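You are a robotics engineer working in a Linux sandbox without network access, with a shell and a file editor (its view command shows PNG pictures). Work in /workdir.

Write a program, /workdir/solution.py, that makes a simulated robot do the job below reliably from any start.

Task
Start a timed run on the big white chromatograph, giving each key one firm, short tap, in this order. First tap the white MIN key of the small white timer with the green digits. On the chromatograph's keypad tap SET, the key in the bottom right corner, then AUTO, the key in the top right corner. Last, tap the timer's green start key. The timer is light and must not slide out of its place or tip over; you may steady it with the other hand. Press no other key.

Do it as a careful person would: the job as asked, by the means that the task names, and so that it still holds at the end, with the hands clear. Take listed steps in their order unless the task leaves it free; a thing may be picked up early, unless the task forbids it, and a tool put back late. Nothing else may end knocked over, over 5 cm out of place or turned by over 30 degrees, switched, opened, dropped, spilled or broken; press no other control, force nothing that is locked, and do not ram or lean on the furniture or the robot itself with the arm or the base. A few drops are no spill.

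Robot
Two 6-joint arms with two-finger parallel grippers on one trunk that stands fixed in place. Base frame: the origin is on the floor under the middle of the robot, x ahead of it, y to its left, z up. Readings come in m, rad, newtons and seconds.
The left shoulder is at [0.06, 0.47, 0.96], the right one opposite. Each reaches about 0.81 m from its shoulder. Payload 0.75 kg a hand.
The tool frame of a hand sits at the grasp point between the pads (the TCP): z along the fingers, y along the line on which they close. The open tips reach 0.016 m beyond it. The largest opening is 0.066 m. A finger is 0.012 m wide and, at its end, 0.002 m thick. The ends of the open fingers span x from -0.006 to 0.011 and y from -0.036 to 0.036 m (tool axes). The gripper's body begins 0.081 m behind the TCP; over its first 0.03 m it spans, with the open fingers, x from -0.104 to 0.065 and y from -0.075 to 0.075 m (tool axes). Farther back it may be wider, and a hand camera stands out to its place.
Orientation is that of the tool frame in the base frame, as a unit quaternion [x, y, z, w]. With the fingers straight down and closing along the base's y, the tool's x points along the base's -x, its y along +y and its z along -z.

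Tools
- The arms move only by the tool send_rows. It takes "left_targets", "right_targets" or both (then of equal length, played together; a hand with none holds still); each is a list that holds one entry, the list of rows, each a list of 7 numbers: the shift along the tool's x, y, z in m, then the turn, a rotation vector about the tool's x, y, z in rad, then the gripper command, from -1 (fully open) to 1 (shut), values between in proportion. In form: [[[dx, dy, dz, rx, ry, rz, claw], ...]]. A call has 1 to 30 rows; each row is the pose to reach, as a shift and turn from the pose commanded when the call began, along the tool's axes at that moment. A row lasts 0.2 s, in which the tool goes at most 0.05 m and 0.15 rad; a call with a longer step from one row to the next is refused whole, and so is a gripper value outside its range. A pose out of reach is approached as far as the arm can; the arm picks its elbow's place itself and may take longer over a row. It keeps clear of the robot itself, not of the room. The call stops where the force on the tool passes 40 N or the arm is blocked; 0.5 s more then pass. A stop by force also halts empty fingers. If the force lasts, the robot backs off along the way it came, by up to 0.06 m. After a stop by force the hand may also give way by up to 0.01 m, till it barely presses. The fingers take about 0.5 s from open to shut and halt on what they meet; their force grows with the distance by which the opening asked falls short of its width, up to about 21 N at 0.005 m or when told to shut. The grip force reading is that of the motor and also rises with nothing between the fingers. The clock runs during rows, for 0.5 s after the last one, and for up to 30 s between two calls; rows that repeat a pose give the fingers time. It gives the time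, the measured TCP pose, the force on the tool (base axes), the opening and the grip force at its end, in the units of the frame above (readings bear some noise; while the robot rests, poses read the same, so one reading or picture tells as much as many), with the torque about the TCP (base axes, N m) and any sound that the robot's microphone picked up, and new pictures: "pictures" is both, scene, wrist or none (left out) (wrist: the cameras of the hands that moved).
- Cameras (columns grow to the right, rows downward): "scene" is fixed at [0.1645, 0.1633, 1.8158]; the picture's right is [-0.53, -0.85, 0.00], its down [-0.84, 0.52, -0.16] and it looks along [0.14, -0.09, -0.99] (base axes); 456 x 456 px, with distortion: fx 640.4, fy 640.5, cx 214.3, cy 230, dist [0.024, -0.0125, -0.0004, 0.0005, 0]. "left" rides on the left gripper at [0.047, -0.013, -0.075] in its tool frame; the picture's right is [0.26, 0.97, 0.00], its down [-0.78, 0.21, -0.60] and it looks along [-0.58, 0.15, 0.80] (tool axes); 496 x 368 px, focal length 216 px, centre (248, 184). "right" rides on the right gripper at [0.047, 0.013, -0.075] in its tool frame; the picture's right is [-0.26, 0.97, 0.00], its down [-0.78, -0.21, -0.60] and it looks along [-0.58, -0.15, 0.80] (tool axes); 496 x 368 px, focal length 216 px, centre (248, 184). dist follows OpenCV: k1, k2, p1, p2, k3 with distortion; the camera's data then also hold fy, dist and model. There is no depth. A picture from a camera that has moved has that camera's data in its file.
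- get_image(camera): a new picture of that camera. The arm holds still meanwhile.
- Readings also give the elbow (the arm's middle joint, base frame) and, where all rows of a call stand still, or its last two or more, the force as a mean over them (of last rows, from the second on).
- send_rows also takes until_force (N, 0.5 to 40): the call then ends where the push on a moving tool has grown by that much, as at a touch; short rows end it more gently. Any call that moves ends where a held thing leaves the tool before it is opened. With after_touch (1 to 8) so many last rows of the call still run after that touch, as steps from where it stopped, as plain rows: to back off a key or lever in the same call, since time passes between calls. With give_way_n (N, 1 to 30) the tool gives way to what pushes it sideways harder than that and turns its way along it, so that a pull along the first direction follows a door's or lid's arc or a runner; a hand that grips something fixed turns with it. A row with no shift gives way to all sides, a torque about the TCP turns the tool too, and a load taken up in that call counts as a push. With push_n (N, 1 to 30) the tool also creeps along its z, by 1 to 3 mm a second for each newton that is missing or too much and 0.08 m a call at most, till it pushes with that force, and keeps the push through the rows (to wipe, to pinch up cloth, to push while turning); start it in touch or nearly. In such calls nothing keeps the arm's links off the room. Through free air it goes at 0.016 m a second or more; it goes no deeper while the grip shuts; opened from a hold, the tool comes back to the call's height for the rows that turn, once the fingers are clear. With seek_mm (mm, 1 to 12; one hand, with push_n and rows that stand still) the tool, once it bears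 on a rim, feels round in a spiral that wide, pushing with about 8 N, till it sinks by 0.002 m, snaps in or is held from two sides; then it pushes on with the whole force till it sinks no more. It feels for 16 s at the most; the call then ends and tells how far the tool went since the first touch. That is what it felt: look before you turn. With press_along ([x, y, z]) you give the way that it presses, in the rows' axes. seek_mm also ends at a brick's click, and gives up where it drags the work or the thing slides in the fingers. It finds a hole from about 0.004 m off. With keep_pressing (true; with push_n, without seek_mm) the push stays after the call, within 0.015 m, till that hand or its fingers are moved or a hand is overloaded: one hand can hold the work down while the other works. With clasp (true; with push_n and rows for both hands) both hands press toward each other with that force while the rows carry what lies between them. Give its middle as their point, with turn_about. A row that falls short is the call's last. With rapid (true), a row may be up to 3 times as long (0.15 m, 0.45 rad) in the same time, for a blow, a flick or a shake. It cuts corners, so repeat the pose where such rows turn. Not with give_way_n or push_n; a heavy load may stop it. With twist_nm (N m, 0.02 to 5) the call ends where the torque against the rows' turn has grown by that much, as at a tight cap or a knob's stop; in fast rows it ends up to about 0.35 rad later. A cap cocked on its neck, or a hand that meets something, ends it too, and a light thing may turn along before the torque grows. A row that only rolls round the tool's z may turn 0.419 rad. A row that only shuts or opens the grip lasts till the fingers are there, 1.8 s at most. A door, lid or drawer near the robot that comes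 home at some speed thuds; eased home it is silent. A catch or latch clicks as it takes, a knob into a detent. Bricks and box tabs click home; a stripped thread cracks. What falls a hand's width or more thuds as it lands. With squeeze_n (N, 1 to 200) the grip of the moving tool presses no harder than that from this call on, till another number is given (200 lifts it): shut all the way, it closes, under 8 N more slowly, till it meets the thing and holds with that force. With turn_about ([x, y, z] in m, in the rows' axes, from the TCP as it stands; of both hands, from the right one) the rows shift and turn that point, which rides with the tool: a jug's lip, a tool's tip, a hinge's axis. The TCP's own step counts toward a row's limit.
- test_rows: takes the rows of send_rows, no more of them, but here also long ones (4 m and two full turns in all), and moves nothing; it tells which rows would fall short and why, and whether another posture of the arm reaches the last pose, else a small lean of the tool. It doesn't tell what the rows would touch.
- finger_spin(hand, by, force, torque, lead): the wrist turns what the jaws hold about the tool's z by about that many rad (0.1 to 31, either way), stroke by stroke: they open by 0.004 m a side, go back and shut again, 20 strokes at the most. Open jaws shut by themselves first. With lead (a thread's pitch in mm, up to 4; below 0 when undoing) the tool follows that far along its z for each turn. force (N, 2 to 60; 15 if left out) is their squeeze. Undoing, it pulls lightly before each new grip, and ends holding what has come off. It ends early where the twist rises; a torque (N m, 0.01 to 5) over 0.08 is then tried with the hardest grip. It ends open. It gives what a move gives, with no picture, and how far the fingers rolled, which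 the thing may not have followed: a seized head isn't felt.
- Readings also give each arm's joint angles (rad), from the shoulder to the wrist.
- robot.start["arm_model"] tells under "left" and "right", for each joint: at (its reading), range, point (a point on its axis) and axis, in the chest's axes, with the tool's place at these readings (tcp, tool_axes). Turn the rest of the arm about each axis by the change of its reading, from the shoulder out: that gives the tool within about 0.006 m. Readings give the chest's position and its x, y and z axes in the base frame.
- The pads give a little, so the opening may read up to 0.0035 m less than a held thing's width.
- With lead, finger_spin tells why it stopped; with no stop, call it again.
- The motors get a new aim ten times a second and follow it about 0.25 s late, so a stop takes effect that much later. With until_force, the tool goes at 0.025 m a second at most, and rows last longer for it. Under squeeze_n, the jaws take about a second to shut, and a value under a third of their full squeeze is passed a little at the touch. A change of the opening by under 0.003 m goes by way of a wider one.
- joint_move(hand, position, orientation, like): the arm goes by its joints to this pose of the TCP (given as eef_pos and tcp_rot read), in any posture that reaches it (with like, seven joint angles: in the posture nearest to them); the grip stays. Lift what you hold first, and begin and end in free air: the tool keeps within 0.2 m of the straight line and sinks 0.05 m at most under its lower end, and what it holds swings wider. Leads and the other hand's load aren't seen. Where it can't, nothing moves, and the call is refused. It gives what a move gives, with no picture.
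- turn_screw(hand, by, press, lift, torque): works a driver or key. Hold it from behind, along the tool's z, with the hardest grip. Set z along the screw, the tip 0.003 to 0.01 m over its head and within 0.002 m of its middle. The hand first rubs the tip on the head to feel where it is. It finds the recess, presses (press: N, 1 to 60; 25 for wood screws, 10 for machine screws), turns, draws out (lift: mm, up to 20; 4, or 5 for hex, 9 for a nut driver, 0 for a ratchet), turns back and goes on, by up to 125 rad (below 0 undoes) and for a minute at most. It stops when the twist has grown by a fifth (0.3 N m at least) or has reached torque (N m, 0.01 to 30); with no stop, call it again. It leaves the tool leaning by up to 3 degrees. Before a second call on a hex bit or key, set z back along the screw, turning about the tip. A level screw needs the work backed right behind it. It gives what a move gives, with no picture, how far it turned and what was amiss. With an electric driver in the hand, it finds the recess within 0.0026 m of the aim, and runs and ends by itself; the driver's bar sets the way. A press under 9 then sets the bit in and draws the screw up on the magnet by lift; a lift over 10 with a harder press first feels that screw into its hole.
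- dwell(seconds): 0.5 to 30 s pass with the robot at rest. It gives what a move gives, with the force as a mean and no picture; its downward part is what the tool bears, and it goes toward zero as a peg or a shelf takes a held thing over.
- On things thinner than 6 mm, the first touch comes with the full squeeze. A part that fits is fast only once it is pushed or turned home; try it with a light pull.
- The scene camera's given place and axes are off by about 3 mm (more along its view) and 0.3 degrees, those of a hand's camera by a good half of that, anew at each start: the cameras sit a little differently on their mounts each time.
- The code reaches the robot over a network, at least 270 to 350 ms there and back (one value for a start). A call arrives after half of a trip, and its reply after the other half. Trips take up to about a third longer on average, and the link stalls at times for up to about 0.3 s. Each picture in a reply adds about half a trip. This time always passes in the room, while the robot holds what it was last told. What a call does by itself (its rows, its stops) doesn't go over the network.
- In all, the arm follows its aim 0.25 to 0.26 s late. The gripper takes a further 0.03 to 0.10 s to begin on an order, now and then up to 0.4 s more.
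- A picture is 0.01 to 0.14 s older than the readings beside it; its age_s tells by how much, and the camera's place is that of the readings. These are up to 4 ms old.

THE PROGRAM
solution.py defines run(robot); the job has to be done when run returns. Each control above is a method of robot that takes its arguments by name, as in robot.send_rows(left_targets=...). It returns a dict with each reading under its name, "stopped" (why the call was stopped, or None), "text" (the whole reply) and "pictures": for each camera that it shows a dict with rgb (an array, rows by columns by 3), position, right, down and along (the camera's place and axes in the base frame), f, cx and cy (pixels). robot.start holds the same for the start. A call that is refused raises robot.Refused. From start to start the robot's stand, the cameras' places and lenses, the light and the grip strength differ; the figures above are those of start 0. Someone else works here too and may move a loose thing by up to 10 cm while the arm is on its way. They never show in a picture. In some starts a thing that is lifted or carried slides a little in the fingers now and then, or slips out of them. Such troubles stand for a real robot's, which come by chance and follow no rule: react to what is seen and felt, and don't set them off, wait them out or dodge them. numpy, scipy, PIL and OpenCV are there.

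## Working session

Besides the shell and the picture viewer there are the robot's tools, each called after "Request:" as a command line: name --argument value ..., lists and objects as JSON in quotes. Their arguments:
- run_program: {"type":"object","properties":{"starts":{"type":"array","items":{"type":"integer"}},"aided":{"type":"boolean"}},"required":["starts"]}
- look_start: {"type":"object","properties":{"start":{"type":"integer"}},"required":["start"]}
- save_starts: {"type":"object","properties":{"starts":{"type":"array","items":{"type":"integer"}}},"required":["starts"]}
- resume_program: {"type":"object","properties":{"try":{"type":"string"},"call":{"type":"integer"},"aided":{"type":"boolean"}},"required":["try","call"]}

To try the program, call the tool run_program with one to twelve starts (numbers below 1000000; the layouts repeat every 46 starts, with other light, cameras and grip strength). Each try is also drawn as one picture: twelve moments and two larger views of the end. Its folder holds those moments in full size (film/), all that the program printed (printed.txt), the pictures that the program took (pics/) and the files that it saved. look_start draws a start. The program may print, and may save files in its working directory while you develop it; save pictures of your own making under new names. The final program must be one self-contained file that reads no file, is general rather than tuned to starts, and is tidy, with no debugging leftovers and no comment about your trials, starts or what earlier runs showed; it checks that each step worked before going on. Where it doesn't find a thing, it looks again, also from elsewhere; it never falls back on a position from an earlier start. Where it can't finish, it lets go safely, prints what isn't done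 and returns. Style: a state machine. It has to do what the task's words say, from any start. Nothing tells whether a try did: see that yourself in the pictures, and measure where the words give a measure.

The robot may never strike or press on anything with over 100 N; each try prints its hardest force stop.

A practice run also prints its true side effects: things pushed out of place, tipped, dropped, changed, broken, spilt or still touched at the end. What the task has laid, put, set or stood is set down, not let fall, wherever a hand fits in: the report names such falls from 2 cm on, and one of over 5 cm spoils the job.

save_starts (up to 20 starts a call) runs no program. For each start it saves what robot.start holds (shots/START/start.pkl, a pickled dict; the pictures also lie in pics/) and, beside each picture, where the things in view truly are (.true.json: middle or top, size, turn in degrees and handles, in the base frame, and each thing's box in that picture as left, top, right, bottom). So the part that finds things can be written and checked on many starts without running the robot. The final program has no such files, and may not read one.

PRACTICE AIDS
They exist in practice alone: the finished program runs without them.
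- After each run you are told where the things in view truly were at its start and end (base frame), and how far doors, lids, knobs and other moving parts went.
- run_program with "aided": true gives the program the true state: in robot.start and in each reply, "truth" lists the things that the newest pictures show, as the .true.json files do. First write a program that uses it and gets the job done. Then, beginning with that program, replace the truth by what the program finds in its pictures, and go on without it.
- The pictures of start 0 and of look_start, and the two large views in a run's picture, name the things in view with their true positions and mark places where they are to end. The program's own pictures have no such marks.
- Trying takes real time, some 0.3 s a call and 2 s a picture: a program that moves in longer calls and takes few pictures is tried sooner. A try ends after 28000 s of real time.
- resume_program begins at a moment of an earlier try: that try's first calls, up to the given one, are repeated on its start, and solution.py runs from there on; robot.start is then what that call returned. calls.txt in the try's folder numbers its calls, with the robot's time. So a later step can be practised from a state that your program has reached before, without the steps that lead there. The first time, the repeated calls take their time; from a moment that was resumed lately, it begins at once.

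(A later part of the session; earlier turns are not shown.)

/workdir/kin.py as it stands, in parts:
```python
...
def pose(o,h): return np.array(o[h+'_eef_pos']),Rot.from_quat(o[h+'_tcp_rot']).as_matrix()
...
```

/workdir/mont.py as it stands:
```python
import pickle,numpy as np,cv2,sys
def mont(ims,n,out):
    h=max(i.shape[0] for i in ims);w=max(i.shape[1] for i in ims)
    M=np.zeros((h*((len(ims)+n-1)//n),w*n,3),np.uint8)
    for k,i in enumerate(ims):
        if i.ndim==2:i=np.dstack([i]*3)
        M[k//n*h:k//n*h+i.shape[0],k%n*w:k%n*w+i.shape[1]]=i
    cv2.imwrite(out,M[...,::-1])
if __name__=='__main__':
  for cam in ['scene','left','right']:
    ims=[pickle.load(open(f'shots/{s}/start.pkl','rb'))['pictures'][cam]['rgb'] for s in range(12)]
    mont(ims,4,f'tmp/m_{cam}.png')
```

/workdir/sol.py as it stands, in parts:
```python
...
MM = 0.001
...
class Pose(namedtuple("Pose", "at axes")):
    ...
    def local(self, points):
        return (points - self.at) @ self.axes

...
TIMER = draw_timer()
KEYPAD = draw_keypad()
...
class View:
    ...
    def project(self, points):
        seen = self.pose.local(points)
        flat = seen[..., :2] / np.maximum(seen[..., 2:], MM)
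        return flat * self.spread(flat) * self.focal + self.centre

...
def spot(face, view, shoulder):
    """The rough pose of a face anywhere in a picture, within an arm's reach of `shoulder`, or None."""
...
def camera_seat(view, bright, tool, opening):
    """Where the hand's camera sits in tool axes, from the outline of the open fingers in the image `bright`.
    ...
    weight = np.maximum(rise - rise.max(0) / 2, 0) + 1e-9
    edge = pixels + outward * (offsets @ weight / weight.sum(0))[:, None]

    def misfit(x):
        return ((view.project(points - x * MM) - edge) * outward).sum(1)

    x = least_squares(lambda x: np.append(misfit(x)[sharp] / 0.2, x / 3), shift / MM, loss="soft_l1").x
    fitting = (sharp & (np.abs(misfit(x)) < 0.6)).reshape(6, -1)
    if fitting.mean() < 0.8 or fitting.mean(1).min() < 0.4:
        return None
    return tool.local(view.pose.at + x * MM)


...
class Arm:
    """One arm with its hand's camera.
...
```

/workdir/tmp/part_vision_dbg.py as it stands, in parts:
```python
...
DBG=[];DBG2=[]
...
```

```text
truly, at the end (base frame, m): timer min key middle [0.552, -0.05, 0.738], slid to -0.0 (shut 0.0, open 0.002); set key on the white chromatograph middle [0.482, 0.138, 0.837], slid to -0.0 (shut 0.0, open 0.002); auto key on the white chromatograph middle [0.482, 0.138, 1.017], slid to -0.0 (shut 0.0, open 0.002); timer start key middle [0.552, -0.08, 0.738], slid to -0.0 (shut 0.0, open 0.002); stop key on the white chromatograph middle [0.482, 0.184, 1.017], slid to -0.0 (shut 0.0, open 0.002); cool key on the white chromatograph middle [0.482, 0.184, 0.981], slid to -0.0 (shut 0.0, open 0.002); start key on the white chromatograph middle [0.482, 0.23, 1.017], slid to -0.0 (shut 0.0, open 0.002); heat key on the white chromatograph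 middle [0.482, 0.23, 0.981], slid to -0.0 (shut 0.0, open 0.002); eight key on the white chromatograph middle [0.482, 0.184, 0.945], slid to -0.0 (shut 0.0, open 0.002); ignite key on the white chromatograph middle [0.482, 0.138, 0.981], slid to -0.0 (shut 0.0, open 0.002); seven key on the white chromatograph middle [0.482, 0.23, 0.945], slid to -0.0 (shut 0.0, open 0.002); nine key on the white chromatograph middle [0.482, 0.138, 0.945], slid to -0.0 (shut 0.0, open 0.002); five key on the white chromatograph middle [0.482, 0.184, 0.909], slid to -0.0 (shut 0.0, open 0.002); four key on the white chromatograph middle [0.482, 0.23, 0.909], slid to -0.0 (shut 0.0, open 0.002); six key on the white chromatograph middle [0.482, 0.138, 0.909], slid to -0.0 (shut 0.0, open 0.002); two key on the white chromatograph middle [0.482, 0.184, 0.873], slid to -0.0 (shut 0.0, open 0.002)
truly, parts that move: timer min key slides from 0 (shut) to 2 (open) mm: -0 at the start, -0 to -0 on the way, -0 at the end; set key on the white chromatograph slides from 0 (shut) to 2 (open) mm: -0 at the start, -0 to -0 on the way, -0 at the end; auto key on the white chromatograph slides from 0 (shut) to 2 (open) mm: -0 at the start, -0 to -0 on the way, -0 at the end; timer start key slides from 0 (shut) to 2 (open) mm: -0 at the start, -0 to -0 on the way, -0 at the end; stop key on the white chromatograph slides from 0 (shut) to 2 (open) mm: -0 at the start, -0 to -0 on the way, -0 at the end; start key on the white chromatograph slides from 0 (shut) to 2 (open) mm: -0 at the start, -0 to -0 on the way, -0 at the end; cool key on the white chromatograph slides from 0 (shut) to 2 (open) mm: -0 at the start, -0 to -0 on the way, -0 at the end; ignite key on the white chromatograph slides from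 0 (shut) to 2 (open) mm: -0 at the start, -0 to -0 on the way, -0 at the end

start 109: the program ran to its end; ended at 71 s after 29 calls; force stops 0; side effects: none; picture: runs/024_start109/film.png
truly, at the start (base frame, m): timer min key middle [0.501, -0.05, 0.738], slid to -0.0 (shut 0.0, open 0.002); set key on the white chromatograph middle [0.432, 0.138, 0.837], slid to -0.0 (shut 0.0, open 0.002); auto key on the white chromatograph middle [0.432, 0.138, 1.017], slid to -0.0 (shut 0.0, open 0.002); timer start key middle [0.501, -0.08, 0.738], slid to -0.0 (shut 0.0, open 0.002); stop key on the white chromatograph middle [0.432, 0.184, 1.017], slid to -0.0 (shut 0.0, open 0.002); start key on the white chromatograph middle [0.432, 0.23, 1.017], slid to -0.0 (shut 0.0, open 0.002); cool key on the white chromatograph middle [0.432, 0.184, 0.981], slid to -0.0 (shut 0.0, open 0.002); heat key on the white chromatograph middle [0.432, 0.23, 0.981], slid to -0.0 (shut 0.0, open 0.002); ignite key on the white chromatograph middle [0.432, 0.138, 0.981], slid to -0.0 (shut 0.0, open 0.002); eight key on the white chromatograph middle [0.432, 0.184, 0.945], slid to -0.0 (shut 0.0, open 0.002); seven key on the white chromatograph middle [0.432, 0.23, 0.945], slid to -0.0 (shut 0.0, open 0.002); nine key on the white chromatograph middle [0.432, 0.138, 0.945], slid to -0.0 (shut 0.0, open 0.002); five key on the white chromatograph middle [0.432, 0.184, 0.909], slid to -0.0 (shut 0.0, open 0.002); four key on the white chromatograph middle [0.432, 0.23, 0.909], slid to -0.0 (shut 0.0, open 0.002); six key on the white chromatograph middle [0.432, 0.138, 0.909], slid to -0.0 (shut 0.0, open 0.002); sampler carousel middle [0.54, 0.185, 1.214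], turned to 0.0 degrees (shut 0.0, open 360.0)
truly, at the end (base frame, m): timer min key middle [0.501, -0.05, 0.738], slid to -0.0 (shut 0.0, open 0.002); set key on the white chromatograph middle [0.432, 0.138, 0.837], slid to -0.0 (shut 0.0, open 0.002); auto key on the white chromatograph middle [0.432, 0.138, 1.017], slid to -0.0 (shut 0.0, open 0.002); timer start key middle [0.501, -0.08, 0.738], slid to -0.0 (shut 0.0, open 0.002); stop key on the white chromatograph middle [0.432, 0.184, 1.017], slid to -0.0 (shut 0.0, open 0.002); cool key on the white chromatograph middle [0.432, 0.184, 0.981], slid to -0.0 (shut 0.0, open 0.002); start key on the white chromatograph middle [0.432, 0.23, 1.017], slid to -0.0 (shut 0.0, open 0.002); heat key on the white chromatograph middle [0.432, 0.23, 0.981], slid to -0.0 (shut 0.0, open 0.002); eight key on the white chromatograph middle [0.432, 0.184, 0.945], slid to -0.0 (shut 0.0, open 0.002); seven key on the white chromatograph middle [0.432, 0.23, 0.945], slid to -0.0 (shut 0.0, open 0.002); ignite key on the white chromatograph middle [0.432, 0.138, 0.981], slid to -0.0 (shut 0.0, open 0.002); nine key on the white chromatograph middle [0.432, 0.138, 0.945], slid to -0.0 (shut 0.0, open 0.002); five key on the white chromatograph middle [0.432, 0.184, 0.909], slid to -0.0 (shut 0.0, open 0.002); four key on the white chromatograph middle [0.432, 0.23, 0.909], slid to -0.0 (shut 0.0, open 0.002); six key on the white chromatograph middle [0.432, 0.138, 0.909], slid to -0.0 (shut 0.0, open 0.002); two key on the white chromatograph middle [0.432, 0.184, 0.873], slid to -0.0 (shut 0.0, open 0.002)
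truly, parts that move: timer min key slides from 0 (shut) to 2 (open) mm: -0 at the start, -0 to -0 on the way, -0 at the end; set key on the white chromatograph slides from 0 (shut) to 2 (open) mm: -0 at the start, -0 to -0 on the way, -0 at the end; auto key on the white chromatograph slides from 0 (shut) to 2 (open) mm: -0 at the start, -0 to -0 on the way, -0 at the end; timer start key slides from 0 (shut) to 2 (open) mm: -0 at the start, -0 to -0 on the way, -0 at the end; stop key on the white chromatograph slides from 0 (shut) to 2 (open) mm: -0 at the start, -0 to -0 on the way, -0 at the end; start key on the white chromatograph slides from 0 (shut) to 2 (open) mm: -0 at the start, -0 to -0 on the way, -0 at the end; cool key on the white chromatograph slides from 0 (shut) to 2 (open) mm: -0 at the start, -0 to -0 on the way, -0 at the end; heat key on the white chromatograph slides from 0 (shut) to 2 (open) mm: -0 at the start, -0 to -0 on the way, -0 at the end

start 110: the program ran to its end; ended at 74 s after 29 calls; force stops 0; side effects: none; picture: runs/024_start110/film.png
truly, at the start (base frame, m): timer min key middle [0.501, 0.0, 0.738], slid to -0.0 (shut 0.0, open 0.002); set key on the white chromatograph middle [0.432, 0.188, 0.837], slid to -0.0 (shut 0.0, open 0.002); auto key on the white chromatograph middle [0.432, 0.188, 1.017], slid to -0.0 (shut 0.0, open 0.002); timer start key middle [0.501, -0.03, 0.738], slid to -0.0 (shut 0.0, open 0.002); start key on the white chromatograph middle [0.432, 0.28, 1.017], slid to -0.0 (shut 0.0, open 0.002); stop key on the white chromatograph middle [0.432, 0.234, 1.017], slid to -0.0 (shut 0.0, open 0.002); heat key on the white chromatograph middle [0.432, 0.28, 0.981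], slid to -0.0 (shut 0.0, open 0.002); cool key on the white chromatograph middle [0.432, 0.234, 0.981], slid to -0.0 (shut 0.0, open 0.002); ignite key on the white chromatograph middle [0.432, 0.188, 0.981], slid to -0.0 (shut 0.0, open 0.002); seven key on the white chromatograph middle [0.432, 0.28, 0.945], slid to -0.0 (shut 0.0, open 0.002); eight key on the white chromatograph middle [0.432, 0.234, 0.945], slid to -0.0 (shut 0.0, open 0.002); wash vial middle [0.505, 0.2, 1.223], turned -91.0 degrees; nine key on the white chromatograph middle [0.432, 0.188, 0.945], slid to -0.0 (shut 0.0, open 0.002); four key on the white chromatograph middle [0.432, 0.28, 0.909], slid to -0.0 (shut 0.0, open 0.002); sampler carousel middle [0.54, 0.235, 1.214], turned to 0.0 degrees (shut 0.0, open 360.0); five key on the white chromatograph middle [0.432, 0.234, 0.909], slid to -0.0 (shut 0.0, open 0.002)
truly, at the end (base frame, m): timer min key middle [0.501, 0.0, 0.738], slid to -0.0 (shut 0.0, open 0.002); set key on the white chromatograph middle [0.432, 0.188, 0.837], slid to -0.0 (shut 0.0, open 0.002); auto key on the white chromatograph middle [0.432, 0.188, 1.017], slid to -0.0 (shut 0.0, open 0.002); timer start key middle [0.501, -0.03, 0.738], slid to -0.0 (shut 0.0, open 0.002); stop key on the white chromatograph middle [0.432, 0.234, 1.017], slid to -0.0 (shut 0.0, open 0.002); cool key on the white chromatograph middle [0.432, 0.234, 0.981], slid to -0.0 (shut 0.0, open 0.002); start key on the white chromatograph middle [0.432, 0.28, 1.017], slid to -0.0 (shut 0.0, open 0.002); heat key on the white chromatograph middle [0.432, 0.28, 0.981], slid to -0.0 (shut 0.0, open 0.002); eight key on the white chromatograph middle [0.432, 0.234, 0.945], slid to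 -0.0 (shut 0.0, open 0.002); ignite key on the white chromatograph middle [0.432, 0.188, 0.981], slid to -0.0 (shut 0.0, open 0.002); seven key on the white chromatograph middle [0.432, 0.28, 0.945], slid to -0.0 (shut 0.0, open 0.002); nine key on the white chromatograph middle [0.432, 0.188, 0.945], slid to -0.0 (shut 0.0, open 0.002); five key on the white chromatograph middle [0.432, 0.234, 0.909], slid to -0.0 (shut 0.0, open 0.002); four key on the white chromatograph middle [0.432, 0.28, 0.909], slid to -0.0 (shut 0.0, open 0.002); six key on the white chromatograph middle [0.432, 0.188, 0.909], slid to -0.0 (shut 0.0, open 0.002); two key on the white chromatograph middle [0.432, 0.234, 0.873], slid to -0.0 (shut 0.0, open 0.002)
truly, parts that move: timer min key slides from 0 (shut) to 2 (open) mm: -0 at the start, -0 to -0 on the way, -0 at the end; set key on the white chromatograph slides from 0 (shut) to 2 (open) mm: -0 at the start, -0 to -0 on the way, -0 at the end; auto key on the white chromatograph slides from 0 (shut) to 2 (open) mm: -0 at the start, -0 to -0 on the way, -0 at the end; timer start key slides from 0 (shut) to 2 (open) mm: -0 at the start, -0 to -0 on the way, -0 at the end; start key on the white chromatograph slides from 0 (shut) to 2 (open) mm: -0 at the start, -0 to -0 on the way, -0 at the end; stop key on the white chromatograph slides from 0 (shut) to 2 (open) mm: -0 at the start, -0 to -0 on the way, -0 at the end; heat key on the white chromatograph slides from 0 (shut) to 2 (open) mm: -0 at the start, -0 to -0 on the way, -0 at the end; cool key on the white chromatograph slides from 0 (shut) to 2 (open) mm: -0 at the start, -0 to -0 on the way, -0 at the end

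start 111: the program ran to its end; ended at 72 s after 29 calls; force stops 0; side effects: none; picture: runs/024_start111/film.png
truly, at the start (base frame, m): timer min key middle [0.551, -0.05, 0.738], slid to -0.0 (shut 0.0, open 0.002); set key on the white chromatograph middle [0.482, 0.138, 0.837], slid to -0.0 (shut 0.0, open 0.002); auto key on the white chromatograph middle [0.482, 0.138, 1.017], slid to -0.0 (shut 0.0, open 0.002); timer start key middle [0.551, -0.08, 0.738], slid to -0.0 (shut 0.0, open 0.002); stop key on the white chromatograph middle [0.482, 0.184, 1.017], slid to -0.0 (shut 0.0, open 0.002); start key on the white chromatograph middle [0.482, 0.23, 1.017], slid to -0.0 (shut 0.0, open 0.002); cool key on the white chromatograph middle [0.482, 0.184, 0.981], slid to -0.0 (shut 0.0, open 0.002); ignite key on the white chromatograph middle [0.482, 0.138, 0.981], slid to -0.0 (shut 0.0, open 0.002); heat key on the white chromatograph middle [0.482, 0.23, 0.981], slid to -0.0 (shut 0.0, open 0.002); eight key on the white chromatograph middle [0.482, 0.184, 0.945], slid to -0.0 (shut 0.0, open 0.002); nine key on the white chromatograph middle [0.482, 0.138, 0.945], slid to -0.0 (shut 0.0, open 0.002); seven key on the white chromatograph middle [0.482, 0.23, 0.945], slid to -0.0 (shut 0.0, open 0.002); wash vial middle [0.555, 0.15, 1.223], turned -91.0 degrees; five key on the white chromatograph middle [0.482, 0.184, 0.909], slid to -0.0 (shut 0.0, open 0.002); six key on the white chromatograph middle [0.482, 0.138, 0.909], slid to -0.0 (shut 0.0, open 0.002); four key on the white chromatograph middle [0.482, 0.23, 0.909], slid to -0.0 (shut 0.0, open 0.002)
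truly, at the end (base frame, m): timer min key middle [0.552, -0.049, 0.738], slid to -0.0 (shut 0.0, open 0.002); set key on the white chromatograph middle [0.482, 0.138, 0.837], slid to -0.0 (shut 0.0, open 0.002); auto key on the white chromatograph middle [0.482, 0.138, 1.017], slid to -0.0 (shut 0.0, open 0.002); timer start key middle [0.552, -0.079, 0.738], slid to -0.0 (shut 0.0, open 0.002); stop key on the white chromatograph middle [0.482, 0.184, 1.017], slid to -0.0 (shut 0.0, open 0.002); cool key on the white chromatograph middle [0.482, 0.184, 0.981], slid to -0.0 (shut 0.0, open 0.002); start key on the white chromatograph middle [0.482, 0.23, 1.017], slid to -0.0 (shut 0.0, open 0.002); heat key on the white chromatograph middle [0.482, 0.23, 0.981], slid to -0.0 (shut 0.0, open 0.002); eight key on the white chromatograph middle [0.482, 0.184, 0.945], slid to -0.0 (shut 0.0, open 0.002); ignite key on the white chromatograph middle [0.482, 0.138, 0.981], slid to -0.0 (shut 0.0, open 0.002); seven key on the white chromatograph middle [0.482, 0.23, 0.945], slid to -0.0 (shut 0.0, open 0.002); nine key on the white chromatograph middle [0.482, 0.138, 0.945], slid to -0.0 (shut 0.0, open 0.002); five key on the white chromatograph middle [0.482, 0.184, 0.909], slid to -0.0 (shut 0.0, open 0.002); four key on the white chromatograph middle [0.482, 0.23, 0.909], slid to -0.0 (shut 0.0, open 0.002); six key on the white chromatograph middle [0.482, 0.138, 0.909], slid to -0.0 (shut 0.0, open 0.002); two key on the white chromatograph middle [0.482, 0.184, 0.873], slid to -0.0 (shut 0.0, open 0.002)
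truly, parts that move: timer min key slides from 0 (shut) to 2 (open) mm: -0 at the start, -0 to -0 on the way, -0 at the end; set key on the white chromatograph slides from 0 (shut) to 2 (open) mm: -0 at the start, -0 to -0 on the way, -0 at the end; auto key on the white chromatograph slides from 0 (shut) to 2 (open) mm: -0 at the start, -0 to -0 on the way, -0 at the end; timer start key slides from 0 (shut) to 2 (open) mm: -0 at the start, -0 to -0 on the way, -0 at the end; stop key on the white chromatograph slides from 0 (shut) to 2 (open) mm: -0 at the start, -0 to -0 on the way, -0 at the end; start key on the white chromatograph slides from 0 (shut) to 2 (open) mm: -0 at the start, -0 to -0 on the way, -0 at the end; cool key on the white chromatograph slides from 0 (shut) to 2 (open) mm: -0 at the start, -0 to -0 on the way, -0 at the end; ignite key on the white chromatograph slides from 0 (shut) to 2 (open) mm: -0 at the start, -0 to -0 on the way, -0 at the end

start 112: the program ran to its end; ended at 72 s after 29 calls; force stops 0; side effects: none; picture: runs/024_start112/film.png
truly, at the start (base frame, m): timer min key middle [0.501, -0.05, 0.738], slid to -0.0 (shut 0.0, open 0.002); set key on the white chromatograph middle [0.432, 0.138, 0.837], slid to -0.0 (shut 0.0, open 0.002); auto key on the white chromatograph middle [0.432, 0.138, 1.017], slid to -0.0 (shut 0.0, open 0.002); timer start key middle [0.501, -0.08, 0.738], slid to -0.0 (shut 0.0, open 0.002); stop key on the white chromatograph middle [0.432, 0.184, 1.017], slid to -0.0 (shut 0.0, open 0.002); start key on the white chromatograph middle [0.432, 0.23, 1.017], slid to -0.0 (shut 0.0, open 0.002); cool key on the white chromatograph middle [0.432, 0.184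, 0.981], slid to -0.0 (shut 0.0, open 0.002); ignite key on the white chromatograph middle [0.432, 0.138, 0.981], slid to -0.0 (shut 0.0, open 0.002); heat key on the white chromatograph middle [0.432, 0.23, 0.981], slid to -0.0 (shut 0.0, open 0.002); eight key on the white chromatograph middle [0.432, 0.184, 0.945], slid to -0.0 (shut 0.0, open 0.002); nine key on the white chromatograph middle [0.432, 0.138, 0.945], slid to -0.0 (shut 0.0, open 0.002); wash vial middle [0.505, 0.15, 1.223], turned -91.0 degrees; seven key on the white chromatograph middle [0.432, 0.23, 0.945], slid to -0.0 (shut 0.0, open 0.002); five key on the white chromatograph middle [0.432, 0.184, 0.909], slid to -0.0 (shut 0.0, open 0.002); sampler carousel middle [0.54, 0.185, 1.214], turned to 0.0 degrees (shut 0.0, open 360.0); six key on the white chromatograph middle [0.432, 0.138, 0.909], slid to -0.0 (shut 0.0, open 0.002)
truly, at the end (base frame, m): timer min key middle [0.502, -0.049, 0.738], slid to -0.0 (shut 0.0, open 0.002); set key on the white chromatograph middle [0.432, 0.138, 0.837], slid to -0.0 (shut 0.0, open 0.002); auto key on the white chromatograph middle [0.432, 0.138, 1.017], slid to -0.0 (shut 0.0, open 0.002); timer start key middle [0.502, -0.079, 0.738], slid to -0.0 (shut 0.0, open 0.002); stop key on the white chromatograph middle [0.432, 0.184, 1.017], slid to -0.0 (shut 0.0, open 0.002); cool key on the white chromatograph middle [0.432, 0.184, 0.981], slid to -0.0 (shut 0.0, open 0.002); start key on the white chromatograph middle [0.432, 0.23, 1.017], slid to -0.0 (shut 0.0, open 0.002); heat key on the white chromatograph middle [0.432, 0.23, 0.981], slid to -0.0 (shut 0.0, open 0.002); ignite key on the white chromatograph middle [0.432, 0.138, 0.981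], slid to -0.0 (shut 0.0, open 0.002); eight key on the white chromatograph middle [0.432, 0.184, 0.945], slid to -0.0 (shut 0.0, open 0.002); seven key on the white chromatograph middle [0.432, 0.23, 0.945], slid to -0.0 (shut 0.0, open 0.002); nine key on the white chromatograph middle [0.432, 0.138, 0.945], slid to -0.0 (shut 0.0, open 0.002); five key on the white chromatograph middle [0.432, 0.184, 0.909], slid to -0.0 (shut 0.0, open 0.002); four key on the white chromatograph middle [0.432, 0.23, 0.909], slid to -0.0 (shut 0.0, open 0.002); six key on the white chromatograph middle [0.432, 0.138, 0.909], slid to -0.0 (shut 0.0, open 0.002); two key on the white chromatograph middle [0.432, 0.184, 0.873], slid to -0.0 (shut 0.0, open 0.002)
truly, parts that move: timer min key slides from 0 (shut) to 2 (open) mm: -0 at the start, -0 to -0 on the way, -0 at the end; set key on the white chromatograph slides from 0 (shut) to 2 (open) mm: -0 at the start, -0 to -0 on the way, -0 at the end; auto key on the white chromatograph slides from 0 (shut) to 2 (open) mm: -0 at the start, -0 to -0 on the way, -0 at the end; timer start key slides from 0 (shut) to 2 (open) mm: -0 at the start, -0 to -0 on the way, -0 at the end; stop key on the white chromatograph slides from 0 (shut) to 2 (open) mm: -0 at the start, -0 to -0 on the way, -0 at the end; start key on the white chromatograph slides from 0 (shut) to 2 (open) mm: -0 at the start, -0 to -0 on the way, -0 at the end; cool key on the white chromatograph slides from 0 (shut) to 2 (open) mm: -0 at the start, -0 to -0 on the way, -0 at the end; ignite key on the white chromatograph slides from 0 (shut) to 2 (open) mm: -0 at the start, -0 to -0 on the way, -0 at the end
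```

```bash
cd /workdir && for s in 101 106 107; do echo == $s; ls runs/024_start$s; cut -c1-150 runs/024_start$s/calls.txt | head -40; done; ls runs/024_start107/pics | head -40
```

```text
== 101
calls.txt
film
film.png
pics
printed.txt
solution.py
1 7.0 s send_rows
2 8.0 s send_rows
3 10.8 s send_rows
4 13.4 s send_rows
5 16.1 s send_rows
6 17.9 s send_rows
7 19.6 s send_rows
8 21.3 s send_rows
9 23.4 s send_rows
10 26.3 s send_rows
11 31.9 s send_rows
12 36.2 s send_rows
13 38.3 s send_rows
14 40.2 s send_rows
15 42.1 s send_rows
16 44.7 s send_rows
17 47.2 s send_rows
18 49.5 s send_rows
19 51.4 s send_rows
20 53.3 s send_rows
21 55.4 s send_rows
22 57.5 s send_rows
23 60.5 s send_rows
24 63.1 s send_rows
25 65.7 s send_rows
26 67.6 s send_rows
27 69.3 s send_rows
28 71.0 s send_rows
29 73.0 s send_rows
30 75.4 s send_rows
31 77.3 s send_rows
32 79.0 s send_rows
33 80.8 s send_rows
34 82.9 s send_rows
35 84.7 s send_rows
36 87.5 s send_rows
== 106
calls.txt
film
film.png
pics
printed.txt
solution.py
1 4.3 s send_rows
2 6.9 s send_rows
3 9.6 s send_rows
4 11.5 s send_rows
5 13.2 s send_rows
6 15.0 s send_rows
7 17.0 s send_rows
8 20.0 s send_rows
9 25.4 s send_rows
10 29.1 s send_rows
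11 33.8 s send_rows
12 36.0 s send_rows
13 37.9 s send_rows
14 39.9 s send_rows
15 41.1 s send_rows
16 43.8 s send_rows
17 46.4 s send_rows
18 48.7 s send_rows
19 50.7 s send_rows
20 52.7 s send_rows
21 54.7 s send_rows
22 56.9 s send_rows
23 59.9 s send_rows
24 62.5 s send_rows
25 65.2 s send_rows
26 67.2 s send_rows
27 68.9 s send_rows
28 70.6 s send_rows
29 72.7 s send_rows
30 74.5 s send_rows
31 77.4 s send_rows
== 107
calls.txt
film
film.png
pics
printed.txt
solution.py
1 6.8 s send_rows
2 9.4 s send_rows
3 12.0 s send_rows
4 14.0 s send_rows
5 15.8 s send_rows
6 17.6 s send_rows
7 19.7 s send_rows
8 22.7 s send_rows
9 23.9 s get_image
10 28.4 s send_rows
11 32.2 s send_rows
12 35.9 s send_rows
13 41.1 s send_rows
14 43.7 s send_rows
15 45.0 s get_image
16 48.6 s send_rows
17 52.2 s send_rows
18 55.8 s send_rows
19 61.0 s send_rows
20 63.4 s send_rows
21 64.6 s get_image
22 68.3 s send_rows
23 71.7 s send_rows
24 75.4 s send_rows
25 80.6 s send_rows
26 83.0 s send_rows
27 84.2 s get_image
28 87.9 s send_rows
29 91.6 s send_rows
30 95.2 s send_rows
31 100.4 s send_rows
32 102.7 s send_rows
33 103.9 s get_image
34 107.6 s send_rows
35 111.2 s send_rows
36 114.9 s send_rows
37 120.1 s send_rows
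38 122.5 s send_rows
39 123.7 s get_image
40 127.4 s send_rows
000_left.json
000_left.png
000_right.json
000_right.png
000_scene.json
000_scene.png
001_right.json
001_right.png
003_right.json
003_right.png
004_right.json
004_right.png
006_right.json
006_right.png
007_right.json
007_right.png
010_right.json
010_right.png
011_right.json
011_right.png
013_scene.json
013_scene.png
014_left.json
014_left.png
015_left.json
015_left.png
017_left.json
017_left.png
018_left.json
018_left.png
020_left.json
020_left.png
021_scene.json
021_scene.png
022_left.json
022_left.png
023_left.json
023_left.png
025_left.json
025_left.png
```

```bash
cd /workdir && python3 - <<'E'
import cv2,glob
from mont import mont
fs=['000_left','014_left','015_left','017_left','018_left','013_scene']
ims=[cv2.imread(f'runs/024_start107/pics/{f}.png')[...,::-1] for f in fs]
mont(ims,3,'tmp/a107.png')
fs=sorted(glob.glob('runs/024_start101/pics/*_right.png'))
print(fs)
ims=[cv2.imread(f)[::-1,::-1,::-1][40:300,80:420] for f in fs]
mont(ims,5,'tmp/a101.png')
E
```

```text
['runs/024_start101/pics/000_right.png', 'runs/024_start101/pics/003_right.png', 'runs/024_start101/pics/004_right.png', 'runs/024_start101/pics/005_right.png', 'runs/024_start101/pics/007_right.png', 'runs/024_start101/pics/008_right.png', 'runs/024_start101/pics/009_right.png', 'runs/024_start101/pics/012_right.png', 'runs/024_start101/pics/013_right.png', 'runs/024_start101/pics/032_right.png', 'runs/024_start101/pics/033_right.png', 'runs/024_start101/pics/035_right.png', 'runs/024_start101/pics/036_right.png', 'runs/024_start101/pics/037_right.png', 'runs/024_start101/pics/040_right.png', 'runs/024_start101/pics/041_right.png', 'runs/024_start101/pics/043_right.png', 'runs/024_start101/pics/044_right.png', 'runs/024_start101/pics/047_right.png',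 'runs/024_start101/pics/048_right.png', 'runs/024_start101/pics/049_right.png']
```

View /workdir/tmp/a107.png

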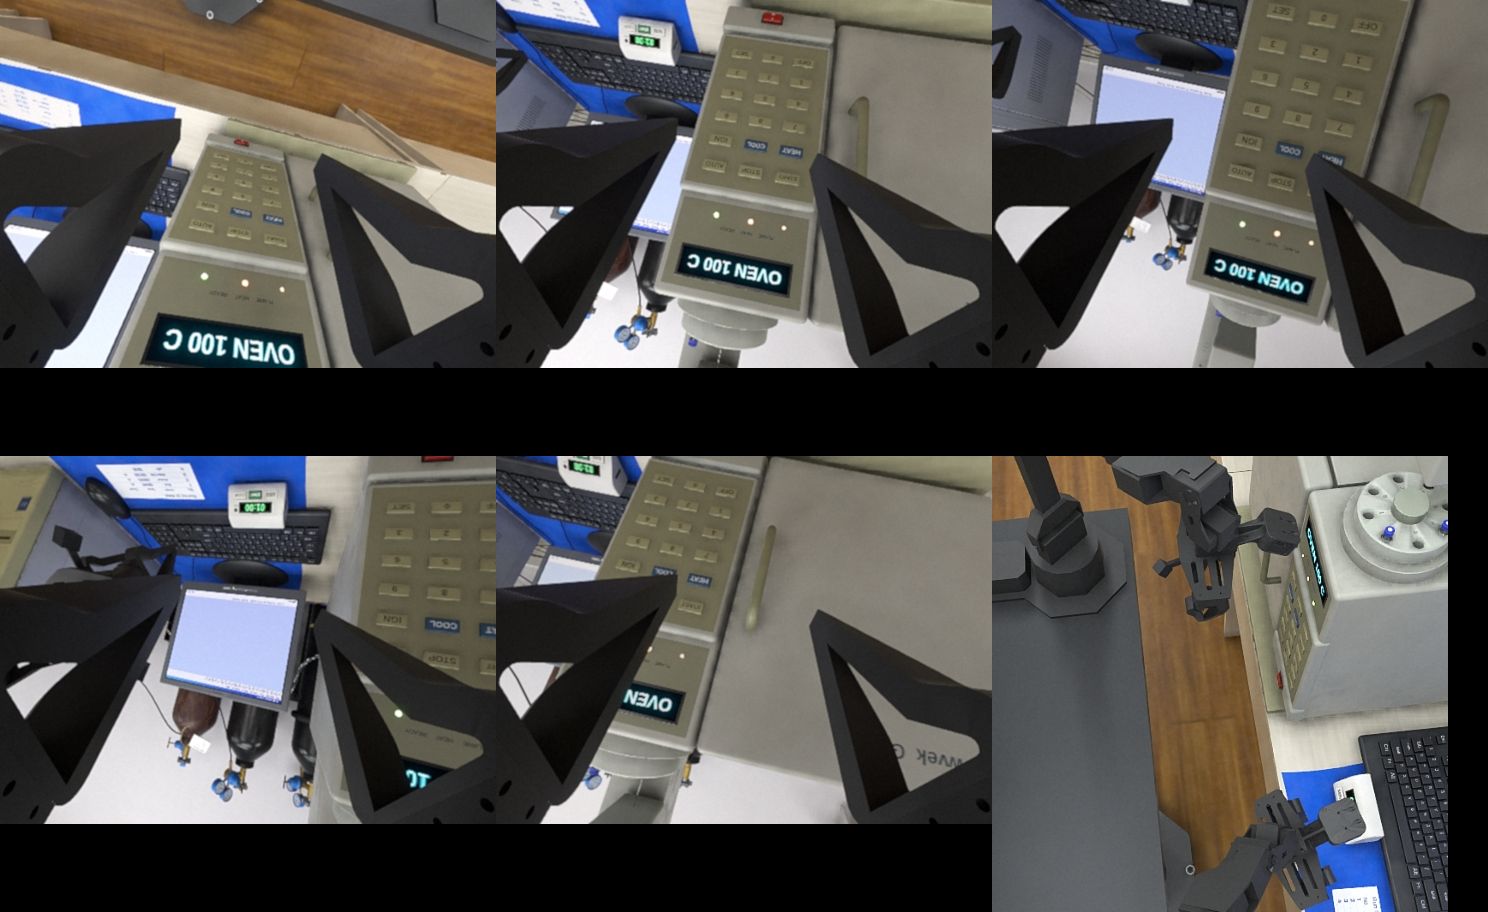

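View /workdir/tmp/a101.png

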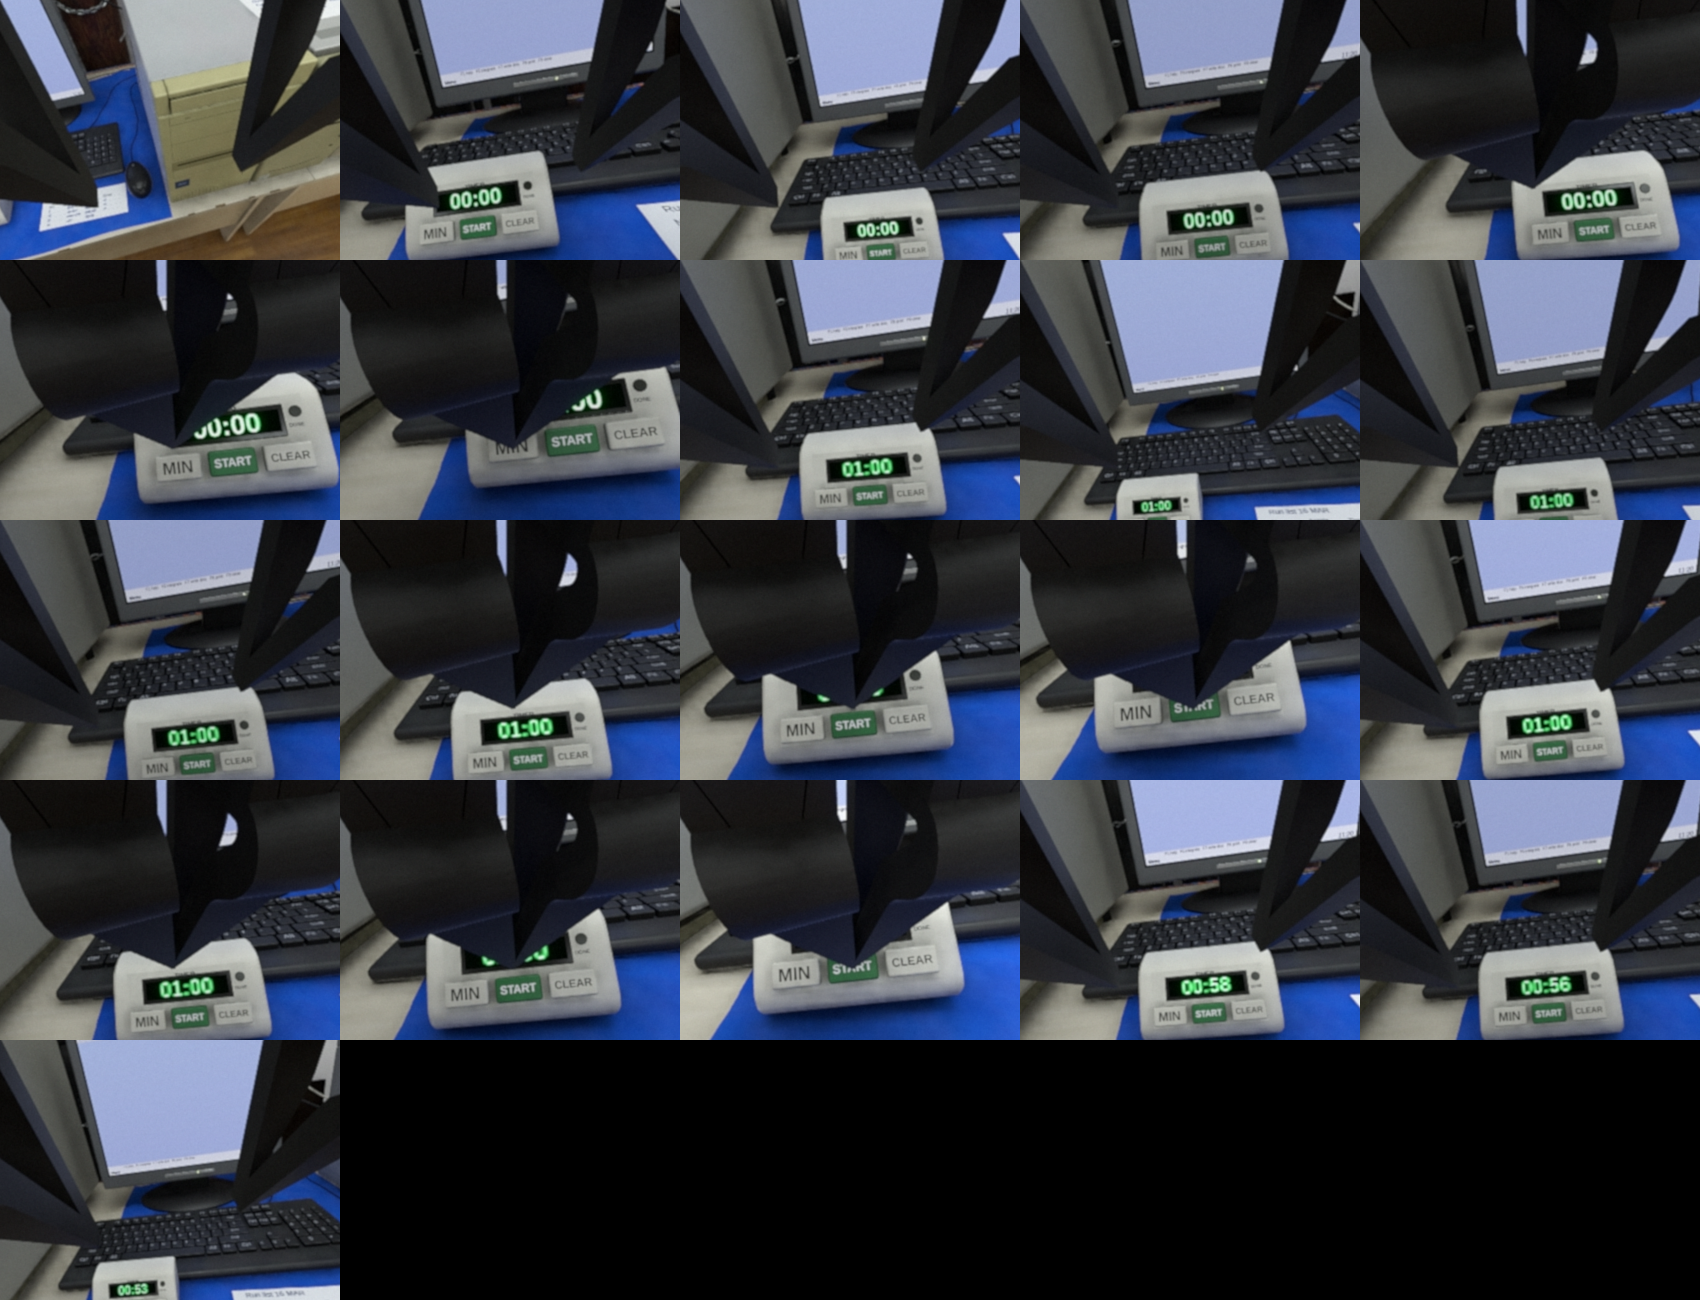

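Request:
save_starts --starts '[101,106,107]'

```text
shots/101: start.pkl, pics/000_scene.true.json, pics/000_right.true.json, pics/000_left.true.json
shots/106: start.pkl, pics/000_scene.true.json, pics/000_right.true.json, pics/000_left.true.json
shots/107: start.pkl, pics/000_scene.true.json, pics/000_right.true.json, pics/000_left.true.json
```

```bash
cd /workdir && ls shots; cat > t8.py <<'E'
import pickle,sys,numpy as np,cv2
import sol
from sol import *
np.set_printoptions(precision=2,suppress=True,linewidth=200)
class R: pass
for s in sys.argv[1:]:
    r=R();r.start=pickle.load(open(f'shots/{s}/start.pkl','rb'))
    for side,face in (('left',KEYPAD),('right',TIMER)):
        a=Arm(r,side)
        p=spot(face,a.view,a.shoulder)
        print(s,side,a.mount_measured,a.mount.at*1000,None if p is None else p.at,a.view.focal,a.view.centre,a.opening)
E
python3 t8.py 101 106 107
```

```text
0
1
10
1001
101
106
107
11
12
123456
13
14
15
16
17
18
19
2
20
2002
21
22
23
24
25
26
27
28
29
3
30
3003
31
32
33
34
35
36
37
38
39
4
40
40004
41
42
43
44
45
46
47
48
5
50005
6
600006
654321
7
700007
8
800008
9
900009
101 left True [ 46.2  -11.47 -73.82] [0.44 0.25 0.97] [216.4 216.4] [247.5 183.5] 0.066
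101 right True [ 48.77  13.2  -73.03] [ 0.52 -0.05  0.69] [216.4 216.4] [247.5 183.5] 0.066
106 left True [ 46.35 -13.03 -73.1 ] [0.45 0.19 0.99] [216.4 216.4] [247.5 183.5] 0.066
106 right True [ 46.32  12.54 -72.48] [ 0.48 -0.07  0.74] [216.4 216.4] [247.5 183.5] 0.066
107 left False [ 46.6  -12.8  -74.73] [0.44 0.25 0.98] [216.4 216.4] [247.5 183.5] 0.066
107 right True [ 50.82  12.61 -80.41] [ 0.5  -0.04  0.75] [216.4 216.4] [247.5 183.5] 0.066
```

```bash
cd /workdir && cat > t9.py <<'E'
import pickle,sys,glob,numpy as np,cv2,inspect
import sol
from sol import *
np.set_printoptions(precision=2,suppress=True,linewidth=200)
src=inspect.getsource(sol.camera_seat).replace("    if fitting.mean() < 0.8","    DBG.update(locals())\n    if fitting.mean() < 0.8")
sol.DBG={};exec(src,sol.__dict__)
class R: pass
s=sys.argv[1];side=sys.argv[2]
r=R();r.start=pickle.load(open(f'shots/{s}/start.pkl','rb'))
a=Arm(r,side);D=sol.DBG
def rep():
    print(D['shift']*1000,D['x'],a.tool.local(a.view.pose.at+D['x']*MM)*1000,(D['shift']@a.view.pose.axes)*1000);print(D['misfit'](D['x']).reshape(6,-1));print(D['sharp'].reshape(6,-1)*1)
rep()
b=a.brightest
if len(sys.argv)>3:
  for f in sorted(glob.glob(f'runs/024_start{s}/pics/*_{side}.png'))[:5]:
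    b=np.maximum(b,cv2.imread(f).max(2))
  sol.camera_seat(a.view,b,a.tool,a.opening);rep()
im=cv2.resize(np.dstack([b]*3),None,fx=6,fy=6,interpolation=cv2.INTER_CUBIC)
for p in D['edge']: cv2.circle(im,tuple(((p+.5)*6).astype(int).tolist()),2,(0,0,255),-1)
for p in a.view.project(D['points']-D['x']*MM): cv2.circle(im,tuple(((p+.5)*6).astype(int).tolist()),2,(0,255,0),-1)
for p in a.view.project(D['points']): cv2.circle(im,tuple(((p+.5)*6).astype(int).tolist()),2,(255,0,0),-1)
cv2.imwrite('tmp/seat.png',im[90*6:230*6,120*6:380*6])
E
python3 t9.py 107 left all
```

```text
[-1.09 -1.33  0.2 ] [-1.39 -1.3   0.24] [ 47.99 -14.1  -74.98] [-1. -1. -1.]
[[-0.62 -0.62 -0.66 -0.65 -0.76 -0.67 -0.56]
 [-0.32 -0.32 -0.32 -0.25 -0.2  -0.12 -0.06]
 [ 0.3   0.31  0.28  0.35 -0.24  0.26  0.01]
 [ 0.81  0.75  0.59  0.57  0.68  0.77  0.69]
 [ 0.23  0.25  0.38  0.41  0.27  0.18  0.07]
 [-0.06  0.01 -0.04 -0.09 -0.04 -0.3  -0.46]]
[[1 1 1 1 1 1 1]
 [1 1 1 1 1 1 1]
 [1 1 1 1 1 1 1]
 [1 1 1 1 1 1 1]
 [1 1 1 1 1 1 1]
 [1 1 1 1 1 1 1]]
[-1.66 -1.49  1.01] [-1.35 -1.33  0.3 ] [ 47.95 -14.12 -75.03] [-1. -1. -2.]
[[-0.44 -0.5  -0.5  -0.57 -0.58 -0.5  -0.4 ]
 [-0.33 -0.33 -0.28 -0.24 -0.27 -0.19 -0.17]
 [ 0.12  0.09  0.09  0.13  0.19  0.27  0.23]
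 [ 0.95  0.79  0.7   0.73  0.85  0.89  0.72]
 [ 0.26  0.33  0.46  0.43  0.3   0.2   0.11]
 [-0.15 -0.08 -0.14 -0.13 -0.06 -0.1  -0.07]]
[[1 1 1 1 1 1 1]
 [1 1 1 1 1 1 1]
 [1 1 1 1 1 1 1]
 [1 1 1 1 1 1 1]
 [1 1 1 1 1 1 1]
 [1 1 1 1 1 1 1]]
```

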